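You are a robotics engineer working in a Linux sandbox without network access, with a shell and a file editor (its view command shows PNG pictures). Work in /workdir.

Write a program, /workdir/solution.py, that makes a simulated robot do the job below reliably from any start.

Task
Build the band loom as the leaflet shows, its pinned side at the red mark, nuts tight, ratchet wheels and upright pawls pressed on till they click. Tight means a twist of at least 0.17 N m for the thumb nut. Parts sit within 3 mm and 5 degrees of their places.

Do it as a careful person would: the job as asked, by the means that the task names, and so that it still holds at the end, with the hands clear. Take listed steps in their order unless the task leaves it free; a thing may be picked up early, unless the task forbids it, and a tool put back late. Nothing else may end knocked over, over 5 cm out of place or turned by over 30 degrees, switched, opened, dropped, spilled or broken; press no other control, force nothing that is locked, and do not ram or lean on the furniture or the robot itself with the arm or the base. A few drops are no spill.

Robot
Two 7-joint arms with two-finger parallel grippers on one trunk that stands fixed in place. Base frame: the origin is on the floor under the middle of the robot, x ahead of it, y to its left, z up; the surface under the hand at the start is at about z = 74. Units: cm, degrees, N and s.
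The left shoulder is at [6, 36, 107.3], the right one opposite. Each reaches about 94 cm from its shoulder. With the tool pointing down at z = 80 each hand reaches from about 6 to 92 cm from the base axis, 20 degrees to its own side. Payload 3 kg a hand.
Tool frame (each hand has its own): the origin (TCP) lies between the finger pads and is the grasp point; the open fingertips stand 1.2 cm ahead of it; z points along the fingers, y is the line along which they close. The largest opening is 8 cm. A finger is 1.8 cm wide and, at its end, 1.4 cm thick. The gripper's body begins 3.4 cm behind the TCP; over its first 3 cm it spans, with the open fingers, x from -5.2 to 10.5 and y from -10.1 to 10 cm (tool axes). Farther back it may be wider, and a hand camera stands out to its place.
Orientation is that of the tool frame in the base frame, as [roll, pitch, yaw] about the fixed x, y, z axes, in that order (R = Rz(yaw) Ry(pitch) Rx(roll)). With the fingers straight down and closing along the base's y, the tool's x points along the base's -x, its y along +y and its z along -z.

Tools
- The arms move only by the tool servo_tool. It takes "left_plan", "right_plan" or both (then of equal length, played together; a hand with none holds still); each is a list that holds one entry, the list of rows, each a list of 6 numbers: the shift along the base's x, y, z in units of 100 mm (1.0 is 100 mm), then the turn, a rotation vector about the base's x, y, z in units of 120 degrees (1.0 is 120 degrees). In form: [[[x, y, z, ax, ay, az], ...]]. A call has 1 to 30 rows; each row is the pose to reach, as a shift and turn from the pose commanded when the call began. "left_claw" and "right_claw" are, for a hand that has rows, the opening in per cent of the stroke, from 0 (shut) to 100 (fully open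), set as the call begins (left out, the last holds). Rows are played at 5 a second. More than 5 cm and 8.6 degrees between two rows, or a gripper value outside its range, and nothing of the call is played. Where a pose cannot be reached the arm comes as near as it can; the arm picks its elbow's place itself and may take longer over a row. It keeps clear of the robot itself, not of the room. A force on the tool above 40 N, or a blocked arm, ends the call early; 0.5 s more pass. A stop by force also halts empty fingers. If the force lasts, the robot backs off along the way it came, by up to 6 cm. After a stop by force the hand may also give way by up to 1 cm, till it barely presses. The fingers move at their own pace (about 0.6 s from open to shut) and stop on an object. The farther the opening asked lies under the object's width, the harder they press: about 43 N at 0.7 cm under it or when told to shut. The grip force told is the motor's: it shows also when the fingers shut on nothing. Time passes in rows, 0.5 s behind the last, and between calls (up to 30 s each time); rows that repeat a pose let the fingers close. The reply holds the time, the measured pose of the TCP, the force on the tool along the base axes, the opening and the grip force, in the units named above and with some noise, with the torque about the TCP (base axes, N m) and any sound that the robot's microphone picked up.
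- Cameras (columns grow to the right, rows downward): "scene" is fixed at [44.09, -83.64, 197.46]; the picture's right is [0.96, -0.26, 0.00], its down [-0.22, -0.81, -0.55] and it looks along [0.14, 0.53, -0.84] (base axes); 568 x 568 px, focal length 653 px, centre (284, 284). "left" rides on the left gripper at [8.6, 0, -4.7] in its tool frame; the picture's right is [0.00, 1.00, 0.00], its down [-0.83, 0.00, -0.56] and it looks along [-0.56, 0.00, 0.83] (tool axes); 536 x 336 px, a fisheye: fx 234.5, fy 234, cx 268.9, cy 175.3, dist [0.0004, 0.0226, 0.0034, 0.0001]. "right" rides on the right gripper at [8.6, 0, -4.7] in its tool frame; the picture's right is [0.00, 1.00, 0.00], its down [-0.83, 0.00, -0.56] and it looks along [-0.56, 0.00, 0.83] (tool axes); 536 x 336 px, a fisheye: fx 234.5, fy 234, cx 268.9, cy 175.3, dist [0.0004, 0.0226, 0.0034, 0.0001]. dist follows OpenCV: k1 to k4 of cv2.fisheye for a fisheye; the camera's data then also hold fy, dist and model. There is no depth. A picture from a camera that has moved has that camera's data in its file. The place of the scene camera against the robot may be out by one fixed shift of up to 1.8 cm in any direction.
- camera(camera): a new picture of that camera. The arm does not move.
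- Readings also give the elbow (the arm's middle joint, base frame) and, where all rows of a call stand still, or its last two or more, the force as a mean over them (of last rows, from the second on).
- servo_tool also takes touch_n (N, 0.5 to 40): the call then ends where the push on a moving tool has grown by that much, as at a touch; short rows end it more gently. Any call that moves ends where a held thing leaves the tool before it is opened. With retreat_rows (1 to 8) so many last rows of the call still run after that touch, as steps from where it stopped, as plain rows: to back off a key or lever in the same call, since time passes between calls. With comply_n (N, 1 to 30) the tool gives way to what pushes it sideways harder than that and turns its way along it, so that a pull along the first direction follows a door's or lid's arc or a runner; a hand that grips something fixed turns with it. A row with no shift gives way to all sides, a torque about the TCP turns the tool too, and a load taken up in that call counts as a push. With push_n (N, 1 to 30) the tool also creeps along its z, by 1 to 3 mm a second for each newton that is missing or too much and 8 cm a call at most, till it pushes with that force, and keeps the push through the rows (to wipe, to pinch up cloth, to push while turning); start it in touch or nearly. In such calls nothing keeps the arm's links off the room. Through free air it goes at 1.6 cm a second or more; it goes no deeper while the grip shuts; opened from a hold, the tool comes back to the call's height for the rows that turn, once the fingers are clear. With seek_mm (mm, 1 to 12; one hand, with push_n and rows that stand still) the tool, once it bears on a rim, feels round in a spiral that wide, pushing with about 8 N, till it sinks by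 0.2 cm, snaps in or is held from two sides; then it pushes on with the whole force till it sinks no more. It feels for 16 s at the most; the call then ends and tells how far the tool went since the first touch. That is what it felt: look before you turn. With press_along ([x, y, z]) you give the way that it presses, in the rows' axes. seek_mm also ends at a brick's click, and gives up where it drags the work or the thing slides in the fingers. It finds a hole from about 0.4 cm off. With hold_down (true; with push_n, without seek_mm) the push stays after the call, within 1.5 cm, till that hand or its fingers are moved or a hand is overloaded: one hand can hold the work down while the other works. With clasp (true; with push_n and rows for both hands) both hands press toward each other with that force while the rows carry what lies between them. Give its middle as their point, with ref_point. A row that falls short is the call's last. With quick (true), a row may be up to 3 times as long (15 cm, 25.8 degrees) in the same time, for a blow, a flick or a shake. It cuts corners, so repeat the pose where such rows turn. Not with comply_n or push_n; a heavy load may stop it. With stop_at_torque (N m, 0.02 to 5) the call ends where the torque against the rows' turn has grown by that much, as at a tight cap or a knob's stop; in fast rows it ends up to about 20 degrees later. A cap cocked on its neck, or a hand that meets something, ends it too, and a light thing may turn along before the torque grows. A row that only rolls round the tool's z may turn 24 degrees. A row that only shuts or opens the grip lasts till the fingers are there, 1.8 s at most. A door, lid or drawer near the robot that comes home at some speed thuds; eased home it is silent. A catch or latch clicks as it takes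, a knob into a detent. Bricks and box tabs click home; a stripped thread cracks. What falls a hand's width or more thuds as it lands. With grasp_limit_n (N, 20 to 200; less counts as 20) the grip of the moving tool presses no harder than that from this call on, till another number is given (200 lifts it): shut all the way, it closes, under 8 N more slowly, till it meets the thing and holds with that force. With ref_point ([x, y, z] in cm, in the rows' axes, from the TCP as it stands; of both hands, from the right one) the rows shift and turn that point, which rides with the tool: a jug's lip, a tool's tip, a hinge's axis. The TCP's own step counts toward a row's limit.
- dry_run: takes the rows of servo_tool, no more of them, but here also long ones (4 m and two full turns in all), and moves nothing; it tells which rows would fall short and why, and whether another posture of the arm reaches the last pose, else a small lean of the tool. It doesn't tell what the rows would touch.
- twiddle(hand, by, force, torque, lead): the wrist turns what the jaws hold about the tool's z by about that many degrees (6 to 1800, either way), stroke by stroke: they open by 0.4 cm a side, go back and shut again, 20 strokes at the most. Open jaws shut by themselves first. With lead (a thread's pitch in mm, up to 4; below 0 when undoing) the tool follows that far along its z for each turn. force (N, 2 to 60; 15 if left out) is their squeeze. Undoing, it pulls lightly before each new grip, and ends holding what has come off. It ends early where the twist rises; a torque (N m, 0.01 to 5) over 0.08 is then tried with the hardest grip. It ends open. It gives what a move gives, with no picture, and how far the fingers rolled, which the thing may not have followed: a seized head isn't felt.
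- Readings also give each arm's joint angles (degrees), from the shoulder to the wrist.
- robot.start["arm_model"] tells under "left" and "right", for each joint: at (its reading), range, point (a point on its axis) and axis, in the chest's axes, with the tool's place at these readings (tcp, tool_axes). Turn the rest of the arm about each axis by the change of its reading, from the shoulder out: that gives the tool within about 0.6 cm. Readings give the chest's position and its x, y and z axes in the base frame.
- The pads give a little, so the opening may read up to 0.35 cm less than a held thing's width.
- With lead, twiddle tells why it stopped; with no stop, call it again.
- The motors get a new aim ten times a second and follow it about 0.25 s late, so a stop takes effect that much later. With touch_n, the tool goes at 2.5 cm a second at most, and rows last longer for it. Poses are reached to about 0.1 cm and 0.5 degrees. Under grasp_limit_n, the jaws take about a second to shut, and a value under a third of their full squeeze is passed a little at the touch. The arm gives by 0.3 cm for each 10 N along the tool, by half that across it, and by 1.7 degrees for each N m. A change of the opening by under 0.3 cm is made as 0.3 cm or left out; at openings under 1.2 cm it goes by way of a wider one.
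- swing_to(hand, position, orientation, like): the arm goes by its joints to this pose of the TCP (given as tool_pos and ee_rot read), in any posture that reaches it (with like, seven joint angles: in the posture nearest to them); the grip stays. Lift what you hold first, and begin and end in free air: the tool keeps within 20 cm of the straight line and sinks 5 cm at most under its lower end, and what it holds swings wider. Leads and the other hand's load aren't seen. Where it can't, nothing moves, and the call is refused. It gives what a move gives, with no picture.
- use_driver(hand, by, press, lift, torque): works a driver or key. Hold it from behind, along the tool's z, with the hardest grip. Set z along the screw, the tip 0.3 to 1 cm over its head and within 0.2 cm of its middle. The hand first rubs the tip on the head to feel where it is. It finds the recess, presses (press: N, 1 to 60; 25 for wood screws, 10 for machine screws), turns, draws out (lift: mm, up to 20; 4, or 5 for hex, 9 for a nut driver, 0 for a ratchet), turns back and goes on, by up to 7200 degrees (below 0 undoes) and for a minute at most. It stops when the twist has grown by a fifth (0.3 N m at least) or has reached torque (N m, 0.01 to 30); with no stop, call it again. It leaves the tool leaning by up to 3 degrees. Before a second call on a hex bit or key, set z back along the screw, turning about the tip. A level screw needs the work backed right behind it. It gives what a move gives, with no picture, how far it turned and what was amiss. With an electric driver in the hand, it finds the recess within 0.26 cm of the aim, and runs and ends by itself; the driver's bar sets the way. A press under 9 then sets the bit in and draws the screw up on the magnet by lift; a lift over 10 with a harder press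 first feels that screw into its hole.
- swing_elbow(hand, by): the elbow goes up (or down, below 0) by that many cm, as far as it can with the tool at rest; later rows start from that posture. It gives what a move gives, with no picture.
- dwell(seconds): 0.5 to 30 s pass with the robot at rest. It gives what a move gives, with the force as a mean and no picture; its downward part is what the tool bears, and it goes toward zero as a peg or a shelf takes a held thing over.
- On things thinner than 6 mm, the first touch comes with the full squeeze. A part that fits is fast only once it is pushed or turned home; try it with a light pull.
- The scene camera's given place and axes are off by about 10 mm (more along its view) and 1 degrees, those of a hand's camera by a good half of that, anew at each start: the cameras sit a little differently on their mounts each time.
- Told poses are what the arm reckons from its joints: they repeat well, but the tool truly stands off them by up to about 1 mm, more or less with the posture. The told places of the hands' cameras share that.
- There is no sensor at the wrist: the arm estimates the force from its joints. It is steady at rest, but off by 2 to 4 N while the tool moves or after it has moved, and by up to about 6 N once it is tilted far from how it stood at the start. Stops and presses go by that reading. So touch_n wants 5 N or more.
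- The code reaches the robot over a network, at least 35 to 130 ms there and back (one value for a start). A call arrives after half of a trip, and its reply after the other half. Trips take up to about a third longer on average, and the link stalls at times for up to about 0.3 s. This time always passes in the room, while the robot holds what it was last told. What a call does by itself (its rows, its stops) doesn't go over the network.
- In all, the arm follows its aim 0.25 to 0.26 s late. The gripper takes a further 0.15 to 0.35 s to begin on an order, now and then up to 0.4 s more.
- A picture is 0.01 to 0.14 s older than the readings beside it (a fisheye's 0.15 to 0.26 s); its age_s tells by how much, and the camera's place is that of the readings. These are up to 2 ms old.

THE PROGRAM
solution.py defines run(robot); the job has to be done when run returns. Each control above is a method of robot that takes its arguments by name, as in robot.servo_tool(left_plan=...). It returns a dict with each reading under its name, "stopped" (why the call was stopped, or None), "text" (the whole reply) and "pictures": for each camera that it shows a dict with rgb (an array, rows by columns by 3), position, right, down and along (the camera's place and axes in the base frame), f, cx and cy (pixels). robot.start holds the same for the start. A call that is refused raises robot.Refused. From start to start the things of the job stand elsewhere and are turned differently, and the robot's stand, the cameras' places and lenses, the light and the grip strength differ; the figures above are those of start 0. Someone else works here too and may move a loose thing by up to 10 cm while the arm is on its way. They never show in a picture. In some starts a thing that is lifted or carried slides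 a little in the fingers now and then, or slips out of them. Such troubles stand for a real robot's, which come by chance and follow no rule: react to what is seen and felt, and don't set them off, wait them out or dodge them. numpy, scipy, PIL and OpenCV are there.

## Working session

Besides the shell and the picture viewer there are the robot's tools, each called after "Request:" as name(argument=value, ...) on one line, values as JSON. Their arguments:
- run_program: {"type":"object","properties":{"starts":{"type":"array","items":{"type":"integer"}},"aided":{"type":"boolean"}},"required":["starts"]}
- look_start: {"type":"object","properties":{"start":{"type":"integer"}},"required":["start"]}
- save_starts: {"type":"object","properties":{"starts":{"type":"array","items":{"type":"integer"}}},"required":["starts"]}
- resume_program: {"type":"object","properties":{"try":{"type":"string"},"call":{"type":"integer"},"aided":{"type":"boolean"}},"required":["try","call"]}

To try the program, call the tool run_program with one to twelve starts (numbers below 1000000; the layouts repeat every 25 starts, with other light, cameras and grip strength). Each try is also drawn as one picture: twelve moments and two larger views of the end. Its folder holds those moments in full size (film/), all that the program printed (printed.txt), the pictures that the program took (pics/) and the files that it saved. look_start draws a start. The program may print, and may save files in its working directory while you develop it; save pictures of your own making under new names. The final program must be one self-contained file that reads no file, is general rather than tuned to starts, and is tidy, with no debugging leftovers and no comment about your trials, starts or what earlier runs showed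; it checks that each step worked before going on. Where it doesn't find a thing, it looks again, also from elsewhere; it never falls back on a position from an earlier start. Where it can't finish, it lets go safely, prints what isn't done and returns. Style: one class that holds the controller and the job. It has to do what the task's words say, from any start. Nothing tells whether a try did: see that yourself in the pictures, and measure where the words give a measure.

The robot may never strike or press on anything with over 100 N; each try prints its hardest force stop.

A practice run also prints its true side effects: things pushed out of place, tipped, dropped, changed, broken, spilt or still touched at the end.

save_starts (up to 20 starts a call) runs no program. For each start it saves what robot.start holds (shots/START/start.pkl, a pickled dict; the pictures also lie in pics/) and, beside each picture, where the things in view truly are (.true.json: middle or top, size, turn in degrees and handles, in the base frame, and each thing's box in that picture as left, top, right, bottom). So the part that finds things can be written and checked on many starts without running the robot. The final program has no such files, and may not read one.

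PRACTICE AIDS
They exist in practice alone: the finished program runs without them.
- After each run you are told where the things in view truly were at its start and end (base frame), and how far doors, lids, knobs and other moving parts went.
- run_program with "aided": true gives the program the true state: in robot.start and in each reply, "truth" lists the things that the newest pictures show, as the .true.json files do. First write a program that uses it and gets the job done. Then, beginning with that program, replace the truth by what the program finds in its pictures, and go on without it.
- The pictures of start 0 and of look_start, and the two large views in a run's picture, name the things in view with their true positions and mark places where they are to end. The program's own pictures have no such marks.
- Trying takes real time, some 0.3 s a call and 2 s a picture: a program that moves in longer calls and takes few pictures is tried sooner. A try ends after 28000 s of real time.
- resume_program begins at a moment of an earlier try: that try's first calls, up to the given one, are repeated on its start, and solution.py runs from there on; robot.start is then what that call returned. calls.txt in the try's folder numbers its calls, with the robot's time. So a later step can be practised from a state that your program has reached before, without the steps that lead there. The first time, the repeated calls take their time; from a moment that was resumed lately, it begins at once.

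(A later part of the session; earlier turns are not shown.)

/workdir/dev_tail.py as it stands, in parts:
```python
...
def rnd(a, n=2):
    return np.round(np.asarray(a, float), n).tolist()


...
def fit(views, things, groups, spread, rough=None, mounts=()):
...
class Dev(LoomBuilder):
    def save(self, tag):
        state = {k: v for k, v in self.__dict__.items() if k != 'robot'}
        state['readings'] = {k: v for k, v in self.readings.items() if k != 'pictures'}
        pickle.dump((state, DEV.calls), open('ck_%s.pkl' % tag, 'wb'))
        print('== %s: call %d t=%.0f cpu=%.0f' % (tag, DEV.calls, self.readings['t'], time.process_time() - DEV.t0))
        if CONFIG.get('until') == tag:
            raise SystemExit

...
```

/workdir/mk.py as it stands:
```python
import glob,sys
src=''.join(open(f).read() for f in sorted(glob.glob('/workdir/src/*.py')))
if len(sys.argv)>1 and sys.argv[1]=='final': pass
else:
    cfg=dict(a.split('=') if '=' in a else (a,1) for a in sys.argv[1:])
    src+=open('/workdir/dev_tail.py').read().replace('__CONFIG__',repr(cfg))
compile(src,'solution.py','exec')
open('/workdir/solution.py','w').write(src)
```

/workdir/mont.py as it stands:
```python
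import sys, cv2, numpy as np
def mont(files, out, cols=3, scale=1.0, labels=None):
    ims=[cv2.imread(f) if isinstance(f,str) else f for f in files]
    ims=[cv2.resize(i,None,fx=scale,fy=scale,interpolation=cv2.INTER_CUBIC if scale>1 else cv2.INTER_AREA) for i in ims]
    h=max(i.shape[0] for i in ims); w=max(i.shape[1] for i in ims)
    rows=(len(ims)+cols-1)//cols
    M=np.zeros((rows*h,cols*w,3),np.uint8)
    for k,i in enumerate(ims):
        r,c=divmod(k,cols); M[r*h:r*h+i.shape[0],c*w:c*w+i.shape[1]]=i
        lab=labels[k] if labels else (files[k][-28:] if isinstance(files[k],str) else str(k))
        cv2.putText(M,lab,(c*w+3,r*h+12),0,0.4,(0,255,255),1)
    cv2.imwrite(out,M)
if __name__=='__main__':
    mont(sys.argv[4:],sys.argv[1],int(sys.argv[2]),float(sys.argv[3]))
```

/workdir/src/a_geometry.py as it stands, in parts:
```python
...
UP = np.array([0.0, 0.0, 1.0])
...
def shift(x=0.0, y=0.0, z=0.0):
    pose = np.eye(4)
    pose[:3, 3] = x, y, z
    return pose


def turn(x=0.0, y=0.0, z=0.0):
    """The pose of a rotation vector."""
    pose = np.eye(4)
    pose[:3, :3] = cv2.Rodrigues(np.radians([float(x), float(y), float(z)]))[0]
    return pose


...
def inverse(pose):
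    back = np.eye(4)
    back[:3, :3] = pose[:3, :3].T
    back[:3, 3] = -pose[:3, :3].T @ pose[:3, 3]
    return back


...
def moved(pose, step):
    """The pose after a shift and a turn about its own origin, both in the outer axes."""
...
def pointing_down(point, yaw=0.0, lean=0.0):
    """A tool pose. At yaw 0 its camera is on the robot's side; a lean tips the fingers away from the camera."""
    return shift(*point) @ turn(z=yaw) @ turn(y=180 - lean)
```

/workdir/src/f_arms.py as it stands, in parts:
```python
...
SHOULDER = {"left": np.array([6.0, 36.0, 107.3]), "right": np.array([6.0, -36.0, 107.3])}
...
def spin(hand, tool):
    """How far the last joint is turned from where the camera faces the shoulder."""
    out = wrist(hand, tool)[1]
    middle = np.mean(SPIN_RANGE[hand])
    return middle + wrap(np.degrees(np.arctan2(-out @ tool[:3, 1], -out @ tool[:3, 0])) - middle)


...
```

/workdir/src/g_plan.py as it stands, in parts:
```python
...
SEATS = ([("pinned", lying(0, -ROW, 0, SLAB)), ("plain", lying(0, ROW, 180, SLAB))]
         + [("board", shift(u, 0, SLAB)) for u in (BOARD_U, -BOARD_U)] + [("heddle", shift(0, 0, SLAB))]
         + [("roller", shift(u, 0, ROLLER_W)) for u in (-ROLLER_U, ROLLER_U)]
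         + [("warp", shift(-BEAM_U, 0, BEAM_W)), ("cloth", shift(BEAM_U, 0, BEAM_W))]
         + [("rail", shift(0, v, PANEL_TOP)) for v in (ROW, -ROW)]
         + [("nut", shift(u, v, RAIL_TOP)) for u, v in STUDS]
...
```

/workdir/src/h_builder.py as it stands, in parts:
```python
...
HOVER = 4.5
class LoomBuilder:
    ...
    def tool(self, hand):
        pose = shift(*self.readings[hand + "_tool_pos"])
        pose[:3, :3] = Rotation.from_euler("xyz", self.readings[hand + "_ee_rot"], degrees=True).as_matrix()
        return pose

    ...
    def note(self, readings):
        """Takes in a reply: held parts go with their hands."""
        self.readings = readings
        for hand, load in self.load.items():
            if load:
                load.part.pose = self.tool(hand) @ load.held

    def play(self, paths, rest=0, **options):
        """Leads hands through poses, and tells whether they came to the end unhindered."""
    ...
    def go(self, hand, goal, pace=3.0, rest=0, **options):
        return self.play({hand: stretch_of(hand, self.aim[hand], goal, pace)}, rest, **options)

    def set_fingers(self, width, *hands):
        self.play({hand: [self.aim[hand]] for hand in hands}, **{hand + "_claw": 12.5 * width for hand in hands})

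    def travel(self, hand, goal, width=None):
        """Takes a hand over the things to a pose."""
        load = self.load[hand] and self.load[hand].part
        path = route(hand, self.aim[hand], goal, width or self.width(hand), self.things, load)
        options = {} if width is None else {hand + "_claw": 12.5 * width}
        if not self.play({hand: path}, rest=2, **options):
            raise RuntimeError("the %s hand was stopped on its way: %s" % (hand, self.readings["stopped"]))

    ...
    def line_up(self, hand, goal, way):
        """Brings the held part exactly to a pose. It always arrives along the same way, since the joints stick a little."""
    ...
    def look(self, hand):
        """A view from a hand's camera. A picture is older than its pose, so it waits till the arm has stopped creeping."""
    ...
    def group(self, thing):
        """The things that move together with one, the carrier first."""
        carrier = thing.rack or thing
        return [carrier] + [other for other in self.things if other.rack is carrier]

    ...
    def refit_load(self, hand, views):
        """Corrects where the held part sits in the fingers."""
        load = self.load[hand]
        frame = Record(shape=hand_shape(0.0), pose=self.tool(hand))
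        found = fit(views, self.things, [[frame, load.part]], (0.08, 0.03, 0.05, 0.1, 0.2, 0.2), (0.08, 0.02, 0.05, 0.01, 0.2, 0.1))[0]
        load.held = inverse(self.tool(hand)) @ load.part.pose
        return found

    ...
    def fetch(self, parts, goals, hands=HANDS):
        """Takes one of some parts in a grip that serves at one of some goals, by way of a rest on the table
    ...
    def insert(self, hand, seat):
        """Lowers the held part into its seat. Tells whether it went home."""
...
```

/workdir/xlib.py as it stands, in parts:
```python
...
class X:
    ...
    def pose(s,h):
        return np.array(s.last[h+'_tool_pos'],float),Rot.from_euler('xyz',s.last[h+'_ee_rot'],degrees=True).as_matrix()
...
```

Request:
resume_program(try="013_start0", call=316)

```text
start 0: the program ran to its end; ended at 680 s after 10 calls; force stops 0; side effects: wr loom nut1 is still touched; picture: runs/014_start0/film.png
truly, at the start (base frame, cm): loom base middle [72.5, -10.0, 80.5], turned -90.0 degrees; pinned side panel middle [72.3, 11.2, 79.3], turned -1.0 degrees; plain side panel middle [72.4, 17.8, 79.3], turned 179.0 degrees; end board middle [77.9, 38.6, 76.9], turned -91.0 degrees; end board middle [77.8, 33.9, 76.9], turned -91.0 degrees; rigid heddle middle [77.7, 28.9, 82.2], turned -91.0 degrees; warp beam middle [70.6, -32.0, 76.9], turned -98.0 degrees; guide roller middle [69.6, -44.0, 76.9], turned -98.0 degrees; top rail middle [54.9, -3.0, 74.6], turned -89.0 degrees; cloth beam middle [69.8, -38.0, 76.9], turned -98.0 degrees; guide roller middle [68.9, -49.0, 76.9], turned -98.0 degrees; top rail middle [61.4, -9.1, 74.6], turned -86.0 degrees; ratchet wheel middle [86.9, -21.6, 75.1], turned -8.0 degrees; pawl middle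 [56.0, 25.8, 74.6], turned 6.0 degrees; ratchet wheel middle [88.0, -45.1, 75.1], turned -48.0 degrees; pawl middle [67.1, 33.0, 74.6], turned -54.0 degrees
truly, at the end (base frame, cm): loom base middle [59.5, -9.8, 80.5], turned -90.0 degrees; pinned side panel middle [54.2, -9.9, 79.5], turned -90.0 degrees; plain side panel middle [64.2, -9.8, 79.5], turned 90.0 degrees; end board middle [59.5, -22.0, 78.5], turned 90.0 degrees; end board middle [59.3, 2.4, 78.5], turned 90.0 degrees; rigid heddle middle [59.5, -9.8, 83.8], turned -90.0 degrees; warp beam middle [58.7, 0.0, 83.7], turned -90.0 degrees; guide roller middle [59.4, -14.6, 83.9], turned -90.0 degrees; top rail middle [54.7, -9.9, 85.1], turned -90.0 degrees; cloth beam middle [58.9, -19.7, 83.7], turned -90.0 degrees; guide roller middle [59.3, -5.1, 83.9], turned -90.0 degrees; top rail middle [64.2, -9.8, 85.1], turned -90.0 degrees; ratchet wheel middle [86.9, -21.6, 75.1], turned -8.0 degrees; pawl middle [56.0, 25.8, 74.6], turned 6.0 degrees; ratchet wheel middle [88.0, -45.1, 75.1], turned -48.0 degrees; pawl middle [67.1, 33.0, 74.6], turned -54.0 degrees
start [0.01, 0.01, 1.15] spin 55.0 F [1.7, 0.3, 1.2] T [0.12, 0.16, 0.18] 666.6
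   #317 servo_tool {'seek_mm': 2, 'push_n': 6, 'press_along': [0, 0, -1]} stop=stopped in row 3 (right hand): it sank and bears again, or is held from two sides; the commanded pose is now the measured one r p[64.28, 5.34, 87.72] F[2.0, 0.9, 1.5] w2.40
   #317 TEXT the right tool went since the first touch: [-0.04, 0.31, -0.71] | stopped in row 3 (right hand): it sank and bears again, or is held from two sides; the commanded pose is now the measured one
seek [-0.31, -0.02, 0.44] spin 55.0 F [2.0, 0.9, 1.5] T [0.0, 0.07, 0.13] 671.1
   #320 servo_tool {'push_n': 5} stop=- r p[64.4, 5.24, 87.69] F[3.9, 0.8, 3.2] w2.40
roll [-0.2, 0.22, 0.41] spin -5.0 F [3.9, 0.8, 3.2] T [-0.2, 0.05, 0.12] 673.7
   #321 servo_tool {'push_n': 5} stop=- r p[64.39, 5.1, 87.65] F[1.5, -3.8, 3.3] w2.40
roll [0.05, 0.26, 0.37] spin -65.0 F [1.5, -3.8, 3.3] T [-0.07, 0.01, 0.08] 675.1
   #324 servo_tool {'touch_n': 6} stop=stopped in row 5 (right hand): the force on the tool changed by as much as was asked; the commanded pose now lies on the row's line, as far along as the tool got r p[64.34, 5.12, 87.67] F[-0.8, -1.3, 1.9] w2.40
   #324 TEXT stopped in row 5 (right hand): the force on the tool changed by as much as was asked; the commanded pose now lies on the row's line, as far along as the tool got
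pull [0.03, 0.21, 0.39] spin -65.0 F [-0.8, -1.3, 1.9] T [-0.05, 0.1, 0.11] 678.4
== end: call 326 t=680 cpu=0
```

```bash
cd /workdir && cat > s2.py <<'EOF'
kind, seat = SEATS[11]
hand = 'right'
load = b.load[hand]
goal = b.base.pose @ seat
def tell(tag):
    r = b.readings
    print(tag, rnd((inverse(goal) @ load.part.pose)[:3, 3]), 'spin', rnd(spin(hand, b.tool(hand)), 0), 'F', r[hand + '_force'], 'T', r[hand + '_wrist_torque'], r['t'])
tell('start')
for k in range(4):
    r = b.robot.twiddle(hand=hand, by=720, lead=1.0, torque=0.25)
    b.note(r)
    tell('tw')
    b.look(hand)
    if r['stopped']: 
        print(r.keys())
        break
EOF
python3 mk.py from=014_start0/ck_end.pkl script=s2.py
```

```text
(no output)
```

Request:
resume_program(try="014_start0", call=326)

```text
start 0: the program ran to its end; ended at 813 s after 9 calls; force stops 0; side effects: wr loom nut1 is still touched; picture: runs/015_start0/film.png
truly, at the start (base frame, cm): loom base middle [72.5, -10.0, 80.5], turned -90.0 degrees; pinned side panel middle [72.3, 11.2, 79.3], turned -1.0 degrees; plain side panel middle [72.4, 17.8, 79.3], turned 179.0 degrees; end board middle [77.9, 38.6, 76.9], turned -91.0 degrees; end board middle [77.8, 33.9, 76.9], turned -91.0 degrees; rigid heddle middle [77.7, 28.9, 82.2], turned -91.0 degrees; warp beam middle [70.6, -32.0, 76.9], turned -98.0 degrees; guide roller middle [69.6, -44.0, 76.9], turned -98.0 degrees; top rail middle [54.9, -3.0, 74.6], turned -89.0 degrees; cloth beam middle [69.8, -38.0, 76.9], turned -98.0 degrees; guide roller middle [68.9, -49.0, 76.9], turned -98.0 degrees; top rail middle [61.4, -9.1, 74.6], turned -86.0 degrees; ratchet wheel middle [86.9, -21.6, 75.1], turned -8.0 degrees; pawl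 middle [56.0, 25.8, 74.6], turned 6.0 degrees; ratchet wheel middle [88.0, -45.1, 75.1], turned -48.0 degrees; pawl middle [67.1, 33.0, 74.6], turned -54.0 degrees
truly, at the end (base frame, cm): loom base middle [61.2, -8.6, 80.5], turned -94.0 degrees; pinned side panel middle [55.9, -8.3, 79.5], turned -94.0 degrees; plain side panel middle [65.9, -9.0, 79.5], turned 86.0 degrees; end board middle [60.4, -20.9, 78.5], turned 86.0 degrees; end board middle [61.9, 3.5, 78.5], turned 86.0 degrees; rigid heddle middle [61.2, -8.6, 83.8], turned -94.0 degrees; warp beam middle [61.1, 1.1, 83.7], turned -94.0 degrees; guide roller middle [60.8, -13.4, 83.9], turned -94.0 degrees; top rail middle [56.4, -8.4, 85.1], turned -94.0 degrees; cloth beam middle [59.8, -18.4, 83.7], turned -94.0 degrees; guide roller middle [61.4, -3.9, 83.9], turned -94.0 degrees; top rail middle [66.0, -9.0, 85.1], turned -94.0 degrees; ratchet wheel middle [86.9, -21.6, 75.1], turned -8.0 degrees; pawl middle [56.0, 25.8, 74.6], turned 6.0 degrees; ratchet wheel middle [88.0, -45.1, 75.1], turned -48.0 degrees; pawl middle [67.1, 33.0, 74.6], turned -54.0 degrees
start [0.03, 0.21, 0.39] spin -65.0 F [-0.3, -3.4, 2.0] T [-0.03, 0.09, 0.11] 679.5
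   #327 twiddle {'hand': 'right', 'by': 720, 'lead': 1.0, 'torque': 0.25} stop=- r p[64.19, 5.22, 87.24] F[1.5, 0.7, 0.8] w3.83
   #327 TEXT fingers rolled: 720.0 | strokes: 5
tw [-0.07, 0.06, -0.04] spin -65.0 F [1.5, 0.7, 0.8] T [-0.1, 0.1, 0.0] 731.5
   #330 twiddle {'hand': 'right', 'by': 720, 'lead': 1.0, 'torque': 0.25} stop=- r p[64.22, 5.21, 87.02] F[1.1, 0.6, 0.1] w3.78
   #330 TEXT fingers rolled: 720.0 | strokes: 5
tw [-0.05, 0.1, -0.26] spin -66.0 F [1.1, 0.6, 0.1] T [0.02, 0.16, -0.07] 785.1
   #333 twiddle {'hand': 'right', 'by': 720, 'lead': 1.0, 'torque': 0.25} stop=the force on the tool changed by as much as was asked; the commanded p r p[64.24, 5.2, 88.21] F[0.4, 0.6, 1.1] w7.99
   #333 TEXT stopped: the force on the tool changed by as much as was asked; the commanded pose is now the measured one | fingers rolled: 50.0 | strokes: 1
tw [-0.17, -0.04, 0.93] spin 64.0 F [0.4, 0.6, 1.1] T [0.03, 0.03, -0.12] 811.6
dict_keys(['stopped', 'text', 't', 'left_tool_pos', 'left_ee_rot', 'left_force', 'left_wrist_torque', 'left_width', 'left_grasp_force', 'left_joint angles', 'left_elbow', 'right_tool_pos', 'right_ee_rot', 'right_force', 'right_wrist_torque', 'right_width', 'right_grasp_force', 'right_joint angles', 'right_elbow', 'chest position', 'chest axes', 'fingers rolled', 'strokes', 'pictures'])
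== end: call 335 t=813 cpu=0
```

```bash
cd /workdir/runs && python3 -c "
import cv2,sys,glob
sys.path.insert(0,'/workdir')
from mont import mont
f=sorted(glob.glob('014_start0/pics/*.png'))+sorted(glob.glob('015_start0/pics/*.png'))
print(f)
ims=[cv2.imread(k)[150:336,140:400] for k in f]
mont(ims,'/workdir/v/a.jpg',3,2.0,labels=f)
"
```

```text
['014_start0/pics/360_right.png', '014_start0/pics/363_right.png', '014_start0/pics/367_right.png', '014_start0/pics/370_right.png', '015_start0/pics/372_right.png', '015_start0/pics/376_right.png', '015_start0/pics/380_right.png', '015_start0/pics/383_right.png']
```

View /workdir/v/a.jpg

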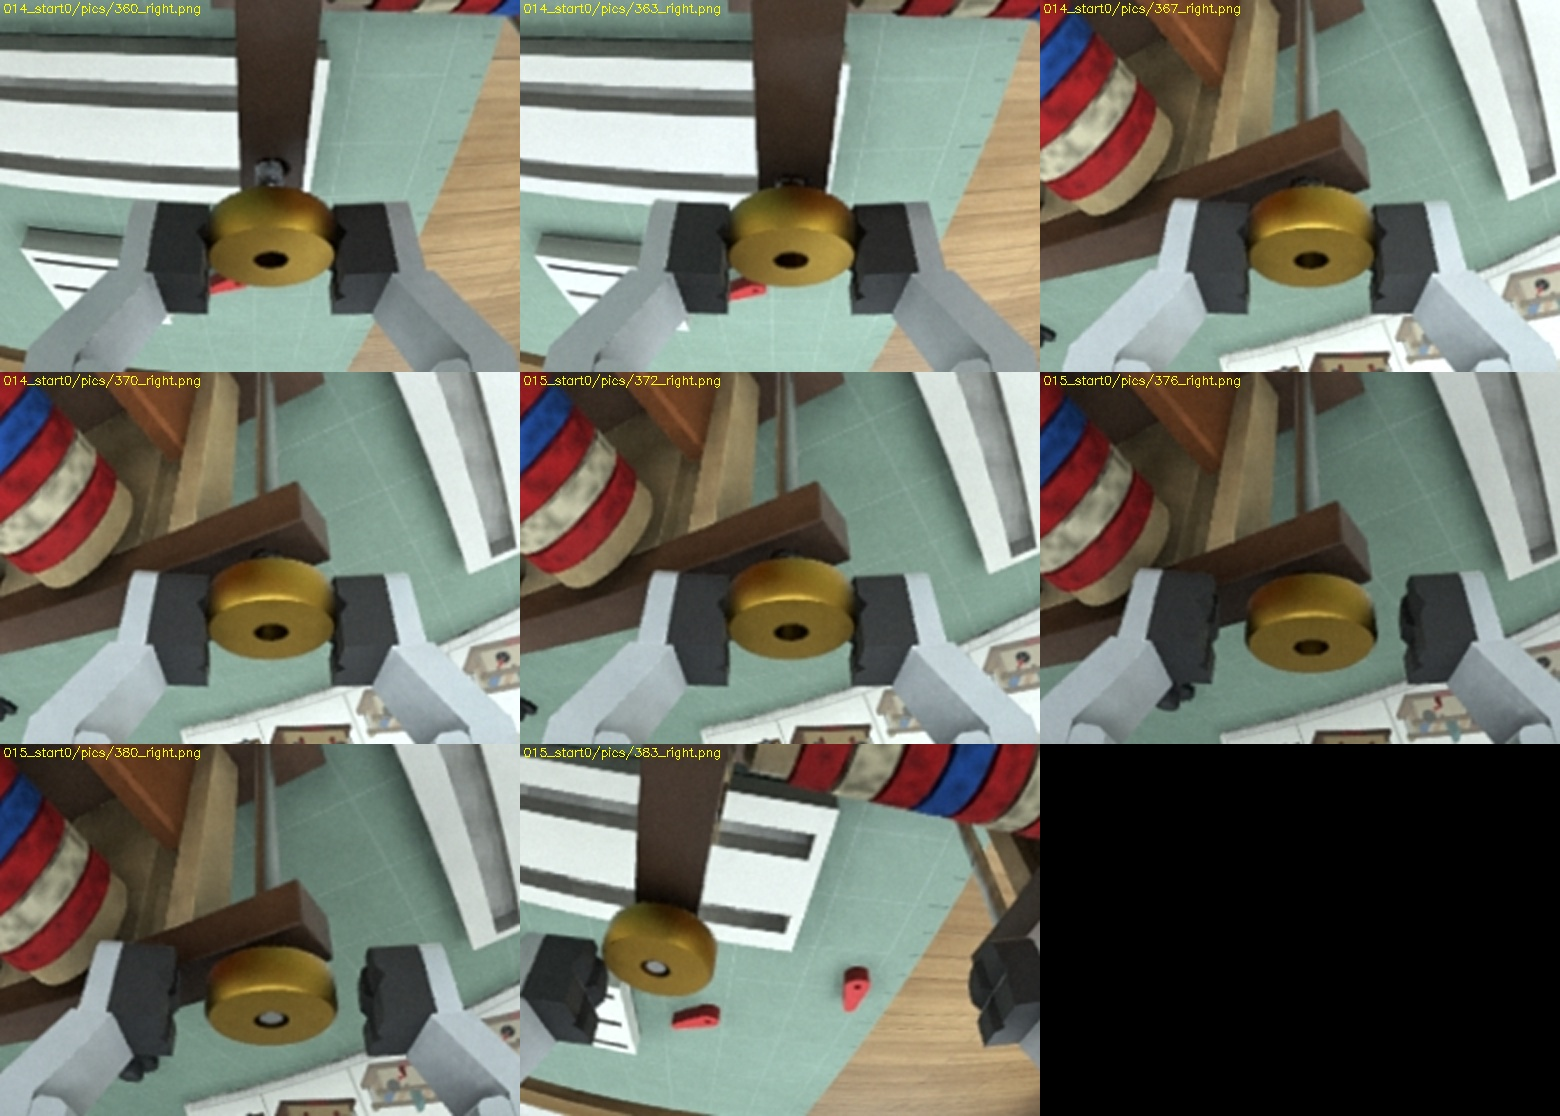

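```bash
cd /workdir && cat > s2.py <<'EOF'
kind, seat = SEATS[11]
hand = 'right'
load = b.load[hand]
goal = b.base.pose @ seat
def tell(tag):
    r = b.readings
    print(tag, r[hand + '_tool_pos'], 'spin', rnd(spin(hand, b.tool(hand)), 0), 'F', r[hand + '_force'], 'T', r[hand + '_wrist_torque'], r['t'])
tell('start')
b.set_fingers(3.4, hand)
b.go(hand, pointing_down((64.22, 5.2, 87.85), -60), rest=2)
tell('raised')
b.look(hand)
for k in range(6):
    r = b.robot.twiddle(hand=hand, by=540, lead=1.0, torque=0.25)
    b.note(r)
    tell('tw')
    b.look(hand)
    if r['stopped']: 
        print(r['stopped'])
        break
EOF
python3 mk.py from=014_start0/ck_end.pkl script=s2.py
```

```text
(no output)
```

Request:
resume_program(try="014_start0", call=326)

```text
start 0: the program ran to its end; ended at 859 s after 16 calls; force stops 0; side effects: wr loom nut1 is still touched; picture: runs/016_start0/film.png
truly, at the start (base frame, cm): loom base middle [72.5, -10.0, 80.5], turned -90.0 degrees; pinned side panel middle [72.3, 11.2, 79.3], turned -1.0 degrees; plain side panel middle [72.4, 17.8, 79.3], turned 179.0 degrees; end board middle [77.9, 38.6, 76.9], turned -91.0 degrees; end board middle [77.8, 33.9, 76.9], turned -91.0 degrees; rigid heddle middle [77.7, 28.9, 82.2], turned -91.0 degrees; warp beam middle [70.6, -32.0, 76.9], turned -98.0 degrees; guide roller middle [69.6, -44.0, 76.9], turned -98.0 degrees; top rail middle [54.9, -3.0, 74.6], turned -89.0 degrees; cloth beam middle [69.8, -38.0, 76.9], turned -98.0 degrees; guide roller middle [68.9, -49.0, 76.9], turned -98.0 degrees; top rail middle [61.4, -9.1, 74.6], turned -86.0 degrees; ratchet wheel middle [86.9, -21.6, 75.1], turned -8.0 degrees; pawl middle [56.0, 25.8, 74.6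], turned 6.0 degrees; ratchet wheel middle [88.0, -45.1, 75.1], turned -48.0 degrees; pawl middle [67.1, 33.0, 74.6], turned -54.0 degrees
truly, at the end (base frame, cm): loom base middle [62.4, -9.0, 80.5], turned -101.0 degrees; pinned side panel middle [57.2, -8.0, 79.5], turned -100.0 degrees; plain side panel middle [67.0, -9.9, 79.5], turned 79.0 degrees; end board middle [60.2, -21.0, 78.5], turned 79.0 degrees; end board middle [64.6, 3.0, 78.5], turned 80.0 degrees; rigid heddle middle [62.4, -9.0, 83.8], turned -101.0 degrees; warp beam middle [63.4, 0.8, 83.7], turned -100.0 degrees; guide roller middle [61.4, -13.6, 83.9], turned -101.0 degrees; top rail middle [57.7, -8.1, 85.1], turned -101.0 degrees; cloth beam middle [59.9, -18.5, 83.7], turned -101.0 degrees; guide roller middle [63.2, -4.3, 83.9], turned -101.0 degrees; top rail middle [67.1, -9.9, 85.1], turned -101.0 degrees; ratchet wheel middle [86.9, -21.6, 75.1], turned -8.0 degrees; pawl middle [56.0, 25.8, 74.6], turned 6.0 degrees; ratchet wheel middle [88.0, -45.1, 75.1], turned -48.0 degrees; pawl middle [67.1, 33.0, 74.6], turned -54.0 degrees
start [64.34, 5.12, 87.67] spin -65.0 F [-0.3, -3.4, 2.0] T [-0.03, 0.09, 0.11] 679.5
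raised [64.09, 5.45, 87.86] spin -95.0 F [2.3, 0.0, -0.9] T [0.05, 0.22, 0.0] 682.9
   #331 twiddle {'hand': 'right', 'by': 540, 'lead': 1.0, 'torque': 0.25} stop=- r p[64.07, 5.24, 87.58] F[1.7, 0.4, 1.7] w3.81
   #331 TEXT fingers rolled: 540.0 | strokes: 4
tw [64.07, 5.24, 87.58] spin -95.0 F [1.7, 0.4, 1.7] T [-0.02, 0.08, 0.04] 723.8
   #334 twiddle {'hand': 'right', 'by': 540, 'lead': 1.0, 'torque': 0.25} stop=- r p[64.03, 5.28, 87.32] F[1.4, 0.1, 0.6] w3.78
   #334 TEXT fingers rolled: 540.0 | strokes: 4
tw [64.03, 5.28, 87.32] spin -96.0 F [1.4, 0.1, 0.6] T [0.05, 0.08, -0.06] 766.7
   #337 twiddle {'hand': 'right', 'by': 540, 'lead': 1.0, 'torque': 0.25} stop=- r p[64.01, 5.28, 87.05] F[1.8, -0.1, 0.4] w3.78
   #337 TEXT fingers rolled: 540.0 | strokes: 4
tw [64.01, 5.28, 87.05] spin -95.0 F [1.8, -0.1, 0.4] T [-0.01, 0.03, -0.04] 809.5
   #340 twiddle {'hand': 'right', 'by': 540, 'lead': 1.0, 'torque': 0.25} stop=the force on the tool changed by as much as was asked; the commanded p r p[64.11, 5.17, 88.25] F[1.9, 0.9, 1.4] w7.99
   #340 TEXT stopped: the force on the tool changed by as much as was asked; the commanded pose is now the measured one | fingers rolled: 380.0 | strokes: 3
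tw [64.11, 5.17, 88.25] spin 64.0 F [1.9, 0.9, 1.4] T [-0.1, 0.13, 0.07] 858.2
the force on the tool changed by as much as was asked; the commanded pose is now the measured one
== end: call 342 t=859 cpu=0
```

```bash
cd /workdir/runs && ls 016_start0/film && tail -18 016_start0/calls.txt && python3 -c "
import cv2,sys,glob
sys.path.insert(0,'/workdir')
from mont import mont
f=sorted(glob.glob('016_start0/pics/*.png'))
ims=[cv2.imread(k) for k in f]
mont(ims,'/workdir/v/a.jpg',3,1.0,labels=f)
"
```

```text
00_680s.png
01_680s.png
02_724s.png
03_724s.png
04_767s.png
05_767s.png
06_809s.png
07_809s.png
08_858s.png
09_858s.png
10_859s.png
11_859s.png
325 679.5 s dwell
326 679.6 s camera
327 681.1 s servo_tool
328 682.9 s servo_tool
329 684.0 s dwell
330 684.1 s camera
331 723.8 s twiddle
332 724.9 s dwell
333 725.0 s camera
334 766.7 s twiddle
335 767.8 s dwell
336 767.9 s camera
337 809.5 s twiddle
338 810.6 s dwell
339 810.6 s camera
340 858.2 s twiddle
341 859.3 s dwell
342 859.4 s camera
```

View /workdir/v/a.jpg

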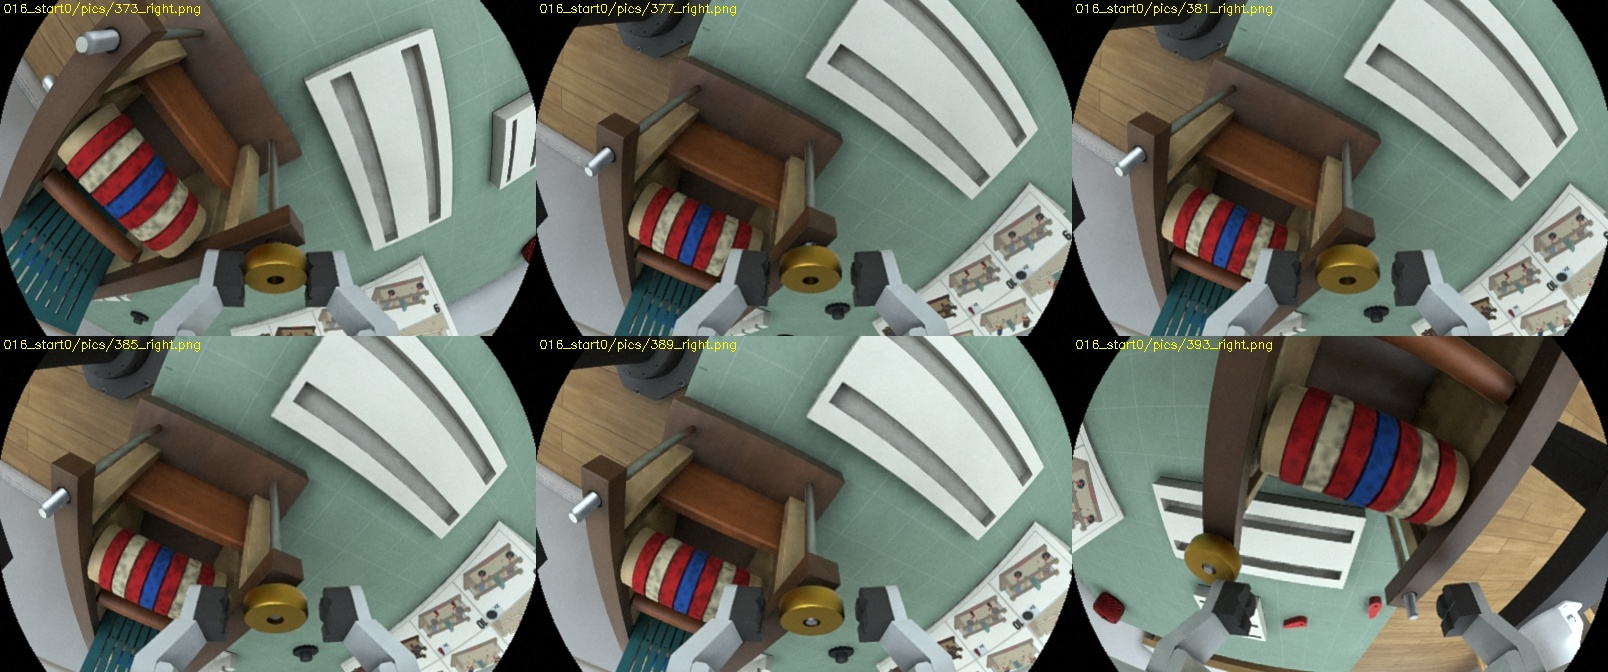

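```bash
cd /workdir && cat > s2.py <<'EOF'
hand = 'right'
b.load[hand] = None
b.note(b.robot.dwell(seconds=0.5))
b.aim[hand] = b.tool(hand)
def tell(tag):
    r = b.readings
    print(tag, r[hand + '_tool_pos'], 'spin', rnd(spin(hand, b.tool(hand)), 1), 'F', r[hand + '_force'], 'Tz', r[hand + '_wrist_torque'][2], 'w', r[hand + '_width'], r['t'])
P = (64.05, 5.25, 87.35)
def at(yaw): return pointing_down(P, yaw)
def roll(y0, y1, step=20, **k):
    n = int(np.ceil(abs(y1 - y0) / step))
    return b.play({hand: [at(y0 + (y1 - y0) * i / n) for i in range(1, n + 1)]}, **k)
b.go(hand, at(-60))
roll(-60, 100, rest=1)
tell('back')
stop = False
for stroke in range(4):
    b.set_fingers(0, hand)
    tell('shut')
    ok = roll(100, -50, 10, stop_at_torque=0.15)
    tell('rolled')
    if not ok:
        break
    b.set_fingers(3.3, hand)
    roll(-50, 100, rest=1)
b.look(hand)
b.save('snug')
for k in range(10):
    b.play({hand: [b.aim[hand] @ turn(z=1.5), b.aim[hand] @ turn(z=3)]}, rest=2)
    tell('step')
b.look(hand)
EOF
python3 mk.py from=014_start0/ck_end.pkl script=s2.py
```

```text
(no output)
```

Request:
resume_program(try="016_start0", call=338)

```text
start 0: the program ran to its end; ended at 846 s after 23 calls; force stops 0; side effects: wr loom nut1 is still touched; picture: runs/017_start0/film.png
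truly, at the start (base frame, cm): loom base middle [72.5, -10.0, 80.5], turned -90.0 degrees; pinned side panel middle [72.3, 11.2, 79.3], turned -1.0 degrees; plain side panel middle [72.4, 17.8, 79.3], turned 179.0 degrees; end board middle [77.9, 38.6, 76.9], turned -91.0 degrees; end board middle [77.8, 33.9, 76.9], turned -91.0 degrees; rigid heddle middle [77.7, 28.9, 82.2], turned -91.0 degrees; warp beam middle [70.6, -32.0, 76.9], turned -98.0 degrees; guide roller middle [69.6, -44.0, 76.9], turned -98.0 degrees; top rail middle [54.9, -3.0, 74.6], turned -89.0 degrees; cloth beam middle [69.8, -38.0, 76.9], turned -98.0 degrees; guide roller middle [68.9, -49.0, 76.9], turned -98.0 degrees; top rail middle [61.4, -9.1, 74.6], turned -86.0 degrees; ratchet wheel middle [86.9, -21.6, 75.1], turned -8.0 degrees; pawl middle [56.0, 25.8, 74.6], turned 6.0 degrees; ratchet wheel middle [88.0, -45.1, 75.1], turned -48.0 degrees; pawl middle [67.1, 33.0, 74.6], turned -54.0 degrees
truly, at the end (base frame, cm): loom base middle [59.4, -9.7, 80.5], turned -89.0 degrees; pinned side panel middle [54.1, -9.8, 79.5], turned -89.0 degrees; plain side panel middle [64.1, -9.7, 79.5], turned 91.0 degrees; end board middle [59.5, -22.0, 78.5], turned 91.0 degrees; end board middle [59.2, 2.4, 78.5], turned 91.0 degrees; rigid heddle middle [59.4, -9.8, 83.8], turned -90.0 degrees; warp beam middle [58.6, 0.0, 83.7], turned -89.0 degrees; guide roller middle [59.4, -14.5, 83.9], turned -89.0 degrees; top rail middle [54.6, -9.8, 85.1], turned -89.0 degrees; cloth beam middle [58.8, -19.6, 83.7], turned -89.0 degrees; guide roller middle [59.3, -5.0, 83.9], turned -89.0 degrees; top rail middle [64.1, -9.8, 85.1], turned -89.0 degrees; ratchet wheel middle [86.9, -21.6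, 75.1], turned -8.0 degrees; pawl middle [56.0, 25.8, 74.6], turned 6.0 degrees; ratchet wheel middle [88.0, -45.1, 75.1], turned -48.0 degrees; pawl middle [67.1, 33.0, 74.6], turned -54.0 degrees
back [64.0, 5.32, 87.35] spin 64.7 F [1.0, 0.7, 0.5] Tz -0.09 w 3.78 814.9
shut [64.03, 5.24, 87.37] spin 64.7 F [0.3, 0.3, 0.6] Tz -0.03 w 2.4 816.0
rolled [64.04, 5.31, 87.33] spin -85.6 F [1.9, 1.8, 0.3] Tz 0.04 w 2.4 822.8
shut [64.09, 5.24, 87.36] spin 64.6 F [1.0, 2.4, 1.3] Tz 0.01 w 2.4 828.6
   #335 servo_tool {'stop_at_torque': 0.15} stop=stopped in row 5 (right hand): the torque grew by the amount asked; th r p[64.06, 5.24, 87.34] F[0.2, 0.9, 0.9] w2.40
rolled [64.06, 5.24, 87.34] spin 37.1 F [0.2, 0.9, 0.9] Tz 0.11 w 2.4 830.0
== snug: call 337 t=831 cpu=0
step [64.06, 5.24, 87.34] spin 34.2 F [-0.3, 0.4, 1.7] Tz 0.11 w 2.4 832.7
step [64.06, 5.24, 87.34] spin 31.2 F [-0.9, 0.6, 1.2] Tz 0.06 w 2.4 834.0
step [64.06, 5.24, 87.34] spin 28.2 F [-0.7, 0.4, 1.8] Tz -0.05 w 2.4 835.5
step [64.06, 5.24, 87.34] spin 25.1 F [0.0, 0.6, 1.9] Tz 0.0 w 2.4 836.8
step [64.05, 5.25, 87.34] spin 22.0 F [0.5, 0.9, 1.4] Tz -0.02 w 2.4 838.2
step [64.05, 5.25, 87.34] spin 19.2 F [1.3, 0.4, 2.0] Tz 0.1 w 2.4 839.6
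step [64.05, 5.25, 87.33] spin 16.0 F [0.9, 0.6, 2.2] Tz -0.04 w 2.4 841.0
step [64.05, 5.25, 87.33] spin 12.9 F [1.1, 1.1, 1.7] Tz -0.02 w 2.4 842.4
step [64.05, 5.25, 87.33] spin 10.0 F [0.8, 1.1, 1.7] Tz -0.03 w 2.4 843.8
step [64.04, 5.25, 87.33] spin 7.1 F [0.7, 0.4, 1.6] Tz -0.07 w 2.4 845.2
== end: call 349 t=846 cpu=0
```

```bash
cd /workdir && cat > s2.py <<'EOF'
hand = 'right'
b.load[hand] = None
def tell(tag):
    T = [b.robot.dwell(seconds=0.5)[hand + '_wrist_torque'][2] for _ in range(4)]
    r = b.readings
    print(tag, 'spin', rnd(spin(hand, b.tool(hand)), 1), 'F', r[hand + '_force'], 'Tz', rnd(np.mean(T)), rnd(np.std(T)), 'w', r[hand + '_width'])
    return np.mean(T)
P = (64.05, 5.25, 87.35)
def at(yaw): return pointing_down(P, yaw)
def roll(y0, y1, step=20, **k):
    n = int(np.ceil(abs(y1 - y0) / step))
    return b.play({hand: [at(y0 + (y1 - y0) * i / n) for i in range(1, n + 1)]}, **k)
y = 42
n = 0
for k in range(30):
    if y < -60:
        b.set_fingers(3.3, hand); roll(y, 100, rest=1); y = 100; b.set_fingers(0, hand); tell('regrip')
    roll(y, y - 15, 8); y -= 15
    if abs(tell('step')) > 0.25:
        n += 1
        b.look(hand)
        if n == 4: break
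b.look(hand)
EOF
python3 mk.py from=017_start0/ck_end.pkl script=s2.py
```

```text
(no output)
```

Request:
resume_program(try="017_start0", call=361)

```text
start 0: the program ran to its end; ended at 1042 s after 173 calls; force stops 0; side effects: wr loom nut1 is still touched; picture: runs/018_start0/film.png
truly, at the start (base frame, cm): loom base middle [72.5, -10.0, 80.5], turned -90.0 degrees; pinned side panel middle [72.3, 11.2, 79.3], turned -1.0 degrees; plain side panel middle [72.4, 17.8, 79.3], turned 179.0 degrees; end board middle [77.9, 38.6, 76.9], turned -91.0 degrees; end board middle [77.8, 33.9, 76.9], turned -91.0 degrees; rigid heddle middle [77.7, 28.9, 82.2], turned -91.0 degrees; warp beam middle [70.6, -32.0, 76.9], turned -98.0 degrees; guide roller middle [69.6, -44.0, 76.9], turned -98.0 degrees; top rail middle [54.9, -3.0, 74.6], turned -89.0 degrees; cloth beam middle [69.8, -38.0, 76.9], turned -98.0 degrees; guide roller middle [68.9, -49.0, 76.9], turned -98.0 degrees; top rail middle [61.4, -9.1, 74.6], turned -86.0 degrees; ratchet wheel middle [86.9, -21.6, 75.1], turned -8.0 degrees; pawl middle [56.0, 25.8, 74.6], turned 6.0 degrees; ratchet wheel middle [88.0, -45.1, 75.1], turned -48.0 degrees; pawl middle [67.1, 33.0, 74.6], turned -54.0 degrees
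truly, at the end (base frame, cm): loom base middle [59.4, -9.8, 80.5], turned -89.0 degrees; pinned side panel middle [54.1, -9.9, 79.5], turned -89.0 degrees; plain side panel middle [64.1, -9.7, 79.5], turned 91.0 degrees; end board middle [59.5, -22.0, 78.5], turned 91.0 degrees; end board middle [59.2, 2.4, 78.5], turned 91.0 degrees; rigid heddle middle [59.4, -9.8, 83.8], turned -89.0 degrees; warp beam middle [58.5, 0.0, 83.7], turned -89.0 degrees; guide roller middle [59.4, -14.6, 83.9], turned -89.0 degrees; top rail middle [54.6, -9.9, 85.1], turned -89.0 degrees; cloth beam middle [58.9, -19.6, 83.7], turned -89.0 degrees; guide roller middle [59.2, -5.0, 83.9], turned -89.0 degrees; top rail middle [64.1, -9.6, 86.3], turned -89.0 degrees; ratchet wheel middle [86.9, -21.6, 75.1], turned -8.0 degrees; pawl middle [56.0, 25.8, 74.6], turned 6.0 degrees; ratchet wheel middle [88.0, -45.1, 75.1], turned -48.0 degrees; pawl middle [67.1, 33.0, 74.6], turned -54.0 degrees
step spin -8.4 F [0.7, -0.5, 1.5] Tz -0.01 0.0 w 2.4
step spin -23.5 F [0.4, -0.4, 1.2] Tz -0.04 0.02 w 2.4
step spin -38.5 F [1.0, 0.5, 0.8] Tz 0.01 0.01 w 2.4
step spin -53.5 F [1.6, -0.5, 0.3] Tz 0.07 0.01 w 2.4
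step spin -68.5 F [1.9, 0.9, -0.1] Tz 0.02 0.0 w 2.4
step spin -83.4 F [2.8, 2.6, 1.5] Tz -0.1 0.0 w 2.4
step spin -98.4 F [1.9, 3.7, 0.8] Tz -0.02 0.0 w 2.4
regrip spin 64.4 F [1.6, 0.1, 2.2] Tz -0.01 0.0 w 2.38
step spin 49.4 F [1.2, 0.5, 1.5] Tz -0.05 0.01 w 2.38
step spin 34.5 F [2.6, -0.8, 1.1] Tz 0.03 0.0 w 2.38
step spin 19.4 F [0.8, 0.3, 0.8] Tz 0.1 0.01 w 2.38
step spin 4.3 F [1.1, 0.0, 0.3] Tz 0.03 0.01 w 2.38
step spin -10.4 F [0.9, 0.2, -1.3] Tz 0.1 0.02 w 2.38
step spin -25.6 F [1.5, 0.6, -0.4] Tz -0.03 0.01 w 2.38
step spin -40.5 F [1.8, 1.0, -1.6] Tz 0.08 0.01 w 2.38
step spin -55.5 F [0.8, -0.8, -2.1] Tz 0.06 0.0 w 2.38
step spin -70.7 F [0.4, 0.1, -3.3] Tz 0.04 0.01 w 2.38
step spin -85.8 F [0.9, -0.8, -2.3] Tz 0.1 0.0 w 2.35
step spin -100.4 F [0.4, 0.0, -2.7] Tz -0.15 0.01 w 2.38
regrip spin 64.5 F [1.2, 0.9, 1.1] Tz 0.06 0.01 w 2.38
step spin 49.4 F [1.0, 1.8, 0.8] Tz -0.06 0.01 w 2.38
step spin 34.4 F [1.8, 1.1, 1.1] Tz -0.09 0.0 w 2.38
step spin 19.3 F [0.6, 1.8, 1.7] Tz 0.01 0.0 w 2.38
step spin 4.5 F [0.9, 0.2, 0.4] Tz -0.07 0.01 w 2.38
step spin -10.5 F [0.4, -0.2, 0.7] Tz 0.02 0.01 w 2.38
step spin -25.7 F [0.6, -0.4, 0.3] Tz -0.07 0.02 w 2.38
step spin -40.4 F [1.4, 1.3, -2.4] Tz -0.06 0.01 w 2.38
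step spin -55.3 F [1.9, 0.3, -3.3] Tz -0.08 0.01 w 2.38
step spin -70.7 F [2.2, -0.3, -3.1] Tz -0.1 0.01 w 2.38
step spin -85.5 F [1.6, -0.1, -3.5] Tz 0.08 0.0 w 2.38
step spin -100.4 F [0.0, -0.4, -2.8] Tz 0.04 0.01 w 2.38
regrip spin 64.4 F [1.9, 0.1, 1.3] Tz -0.08 0.01 w 2.35
step spin 49.6 F [1.6, 0.0, 0.9] Tz -0.03 0.01 w 2.35
== end: call 522 t=1042 cpu=1
```

```bash
cd /workdir/runs && python3 -c "
import cv2,sys,glob
sys.path.insert(0,'/workdir')
from mont import mont
f=sorted(glob.glob('017_start0/pics/*right.png'))[-2:]+sorted(glob.glob('018_start0/pics/*right.png'))[-1:]
ims=[cv2.imread(k) for k in f]
ims.append(cv2.imread('018_start0/film.png')[600:,640:][:336,:536])
mont(ims,'/workdir/v/a.jpg',2,1.4,labels=f+['end'])
"
```

```text
(no output)
```

View /workdir/v/a.jpg

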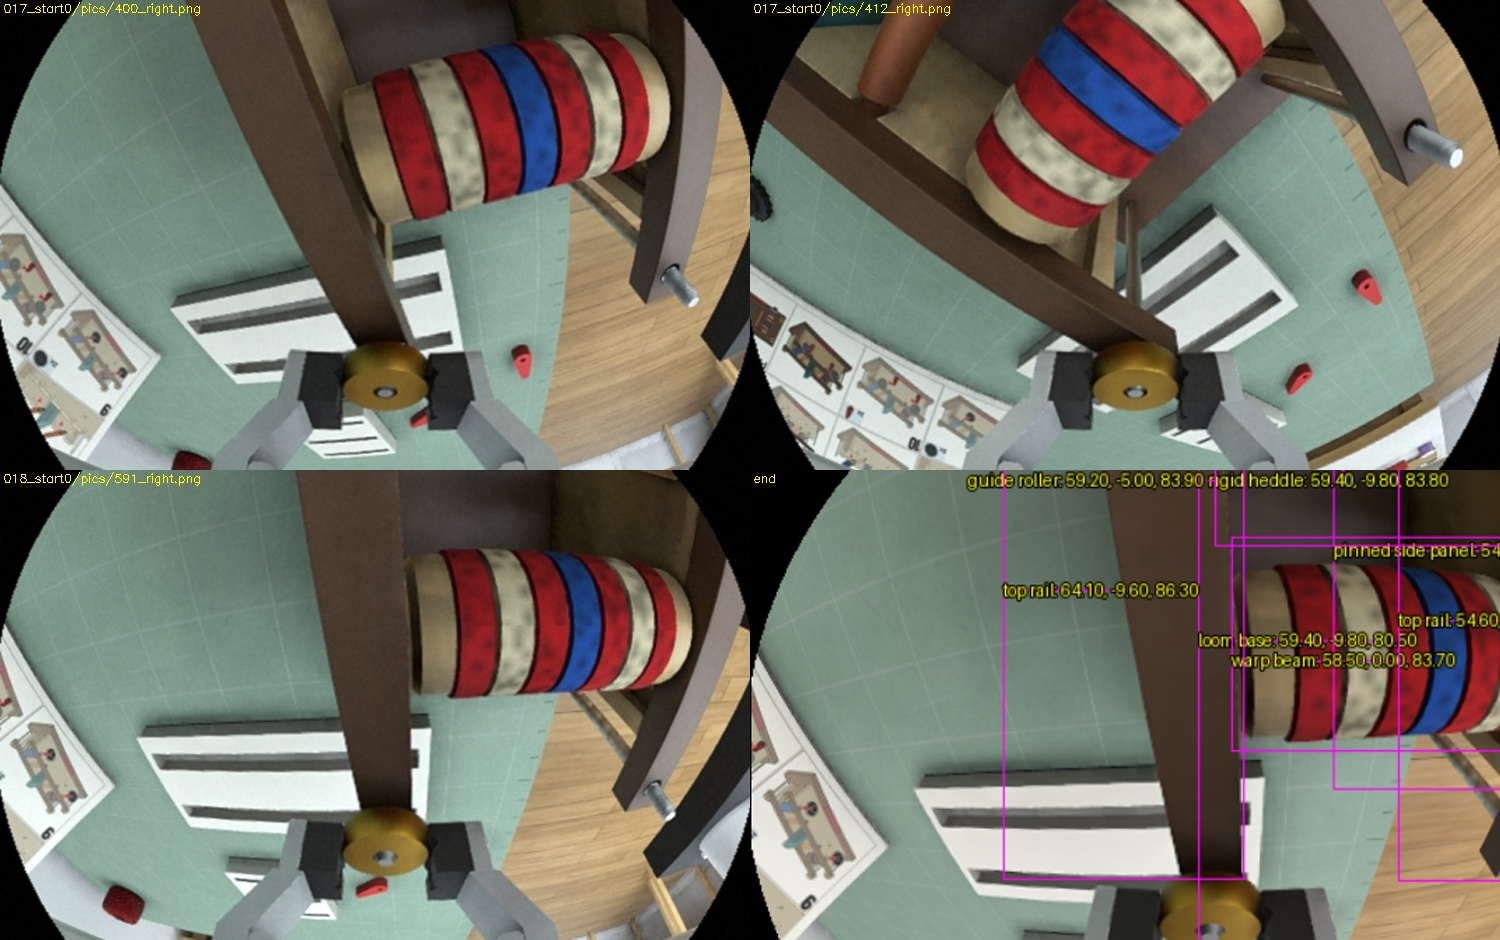

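```bash
cd /workdir && cat > s2.py <<'EOF'
hand = 'right'
b.load[hand] = None
kind, seat = SEATS[11]
first = [t for t in b.things if t.kind == 'nut' and t.pose[2, 3] > 80][0]
first.rack = b.base; first.pose = b.base.pose @ seat
b.set_fingers(3.5, hand)
b.go(hand, b.aim[hand] @ shift(z=-HOVER), 1.5, rest=2)
kind, seat = SEATS[12]
loose = [t for t in b.things if t.kind == kind and t.rack is not b.base]
plan = b.fetch(loose, [b.base.pose @ seat], ['right'])
load = b.load[hand]
b.travel(hand, b.base.pose @ seat @ shift(z=1.3 + 1.0) @ inverse(load.held))
views = [b.look(hand)]
b.refit_load(hand, views)
fit(views, b.things, [b.group(b.base)], (0.5, 0.5, 0.02, 0.02, 0.02, 1), (0.3, 0.3, 0.01, 0.01, 0.01, 0.5))
goal = b.base.pose @ seat
b.line_up(hand, goal @ shift(z=1.3 + 0.4), -UP)
b.go(hand, moved(b.aim[hand], -UP * 1.3), 0.15, touch_n=6)
print('after touch', rnd((inverse(goal) @ load.part.pose)[:3, 3]), b.readings[hand + '_force'])
b.play({hand: [b.aim[hand]] * 3}, seek_mm=3, push_n=6, press_along=[0, 0, -1])
print('after seek', rnd((inverse(goal) @ load.part.pose)[:3, 3]), b.readings[hand + '_force'])
b.look(hand)
P = load.part.pose[:3, 3].copy(); P[2] = 87.35
b.load[hand] = None
b.set_fingers(3.4, hand)
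flat = P[:2] - SHOULDER[hand][:2]; y0 = np.degrees(np.arctan2(flat[1], flat[0]))
def at(s): return pointing_down(P, y0 + s)
def roll(a, c, step=23, **k):
    n = int(np.ceil(abs(c - a) / step))
    return b.play({hand: [at(a + (c - a) * i / n) for i in range(1, n + 1)]}, **k)
def tell(tag):
    r = b.readings
    print(tag, 'spin', rnd(spin(hand, b.tool(hand)), 1), 'F', r[hand + '_force'], 'Tz', r[hand + '_wrist_torque'][2], 'w', r[hand + '_width'], r[hand + '_joint angles'][6], r[hand + '_elbow'])
s = spin(hand, b.tool(hand))
b.go(hand, at(s), 0.3)
for k in range(6):
    roll(s, 190, rest=1); b.set_fingers(0, hand); tell('shut')
    ok = roll(190, -100, stop_at_torque=0.3); tell('rolled'); s = spin(hand, b.tool(hand))
    b.set_fingers(3.4, hand)
    if not ok: break
b.look(hand)
b.P = P
EOF
python3 mk.py save from=017_start0/ck_end.pkl script=s2.py
```

```text
(no output)
```

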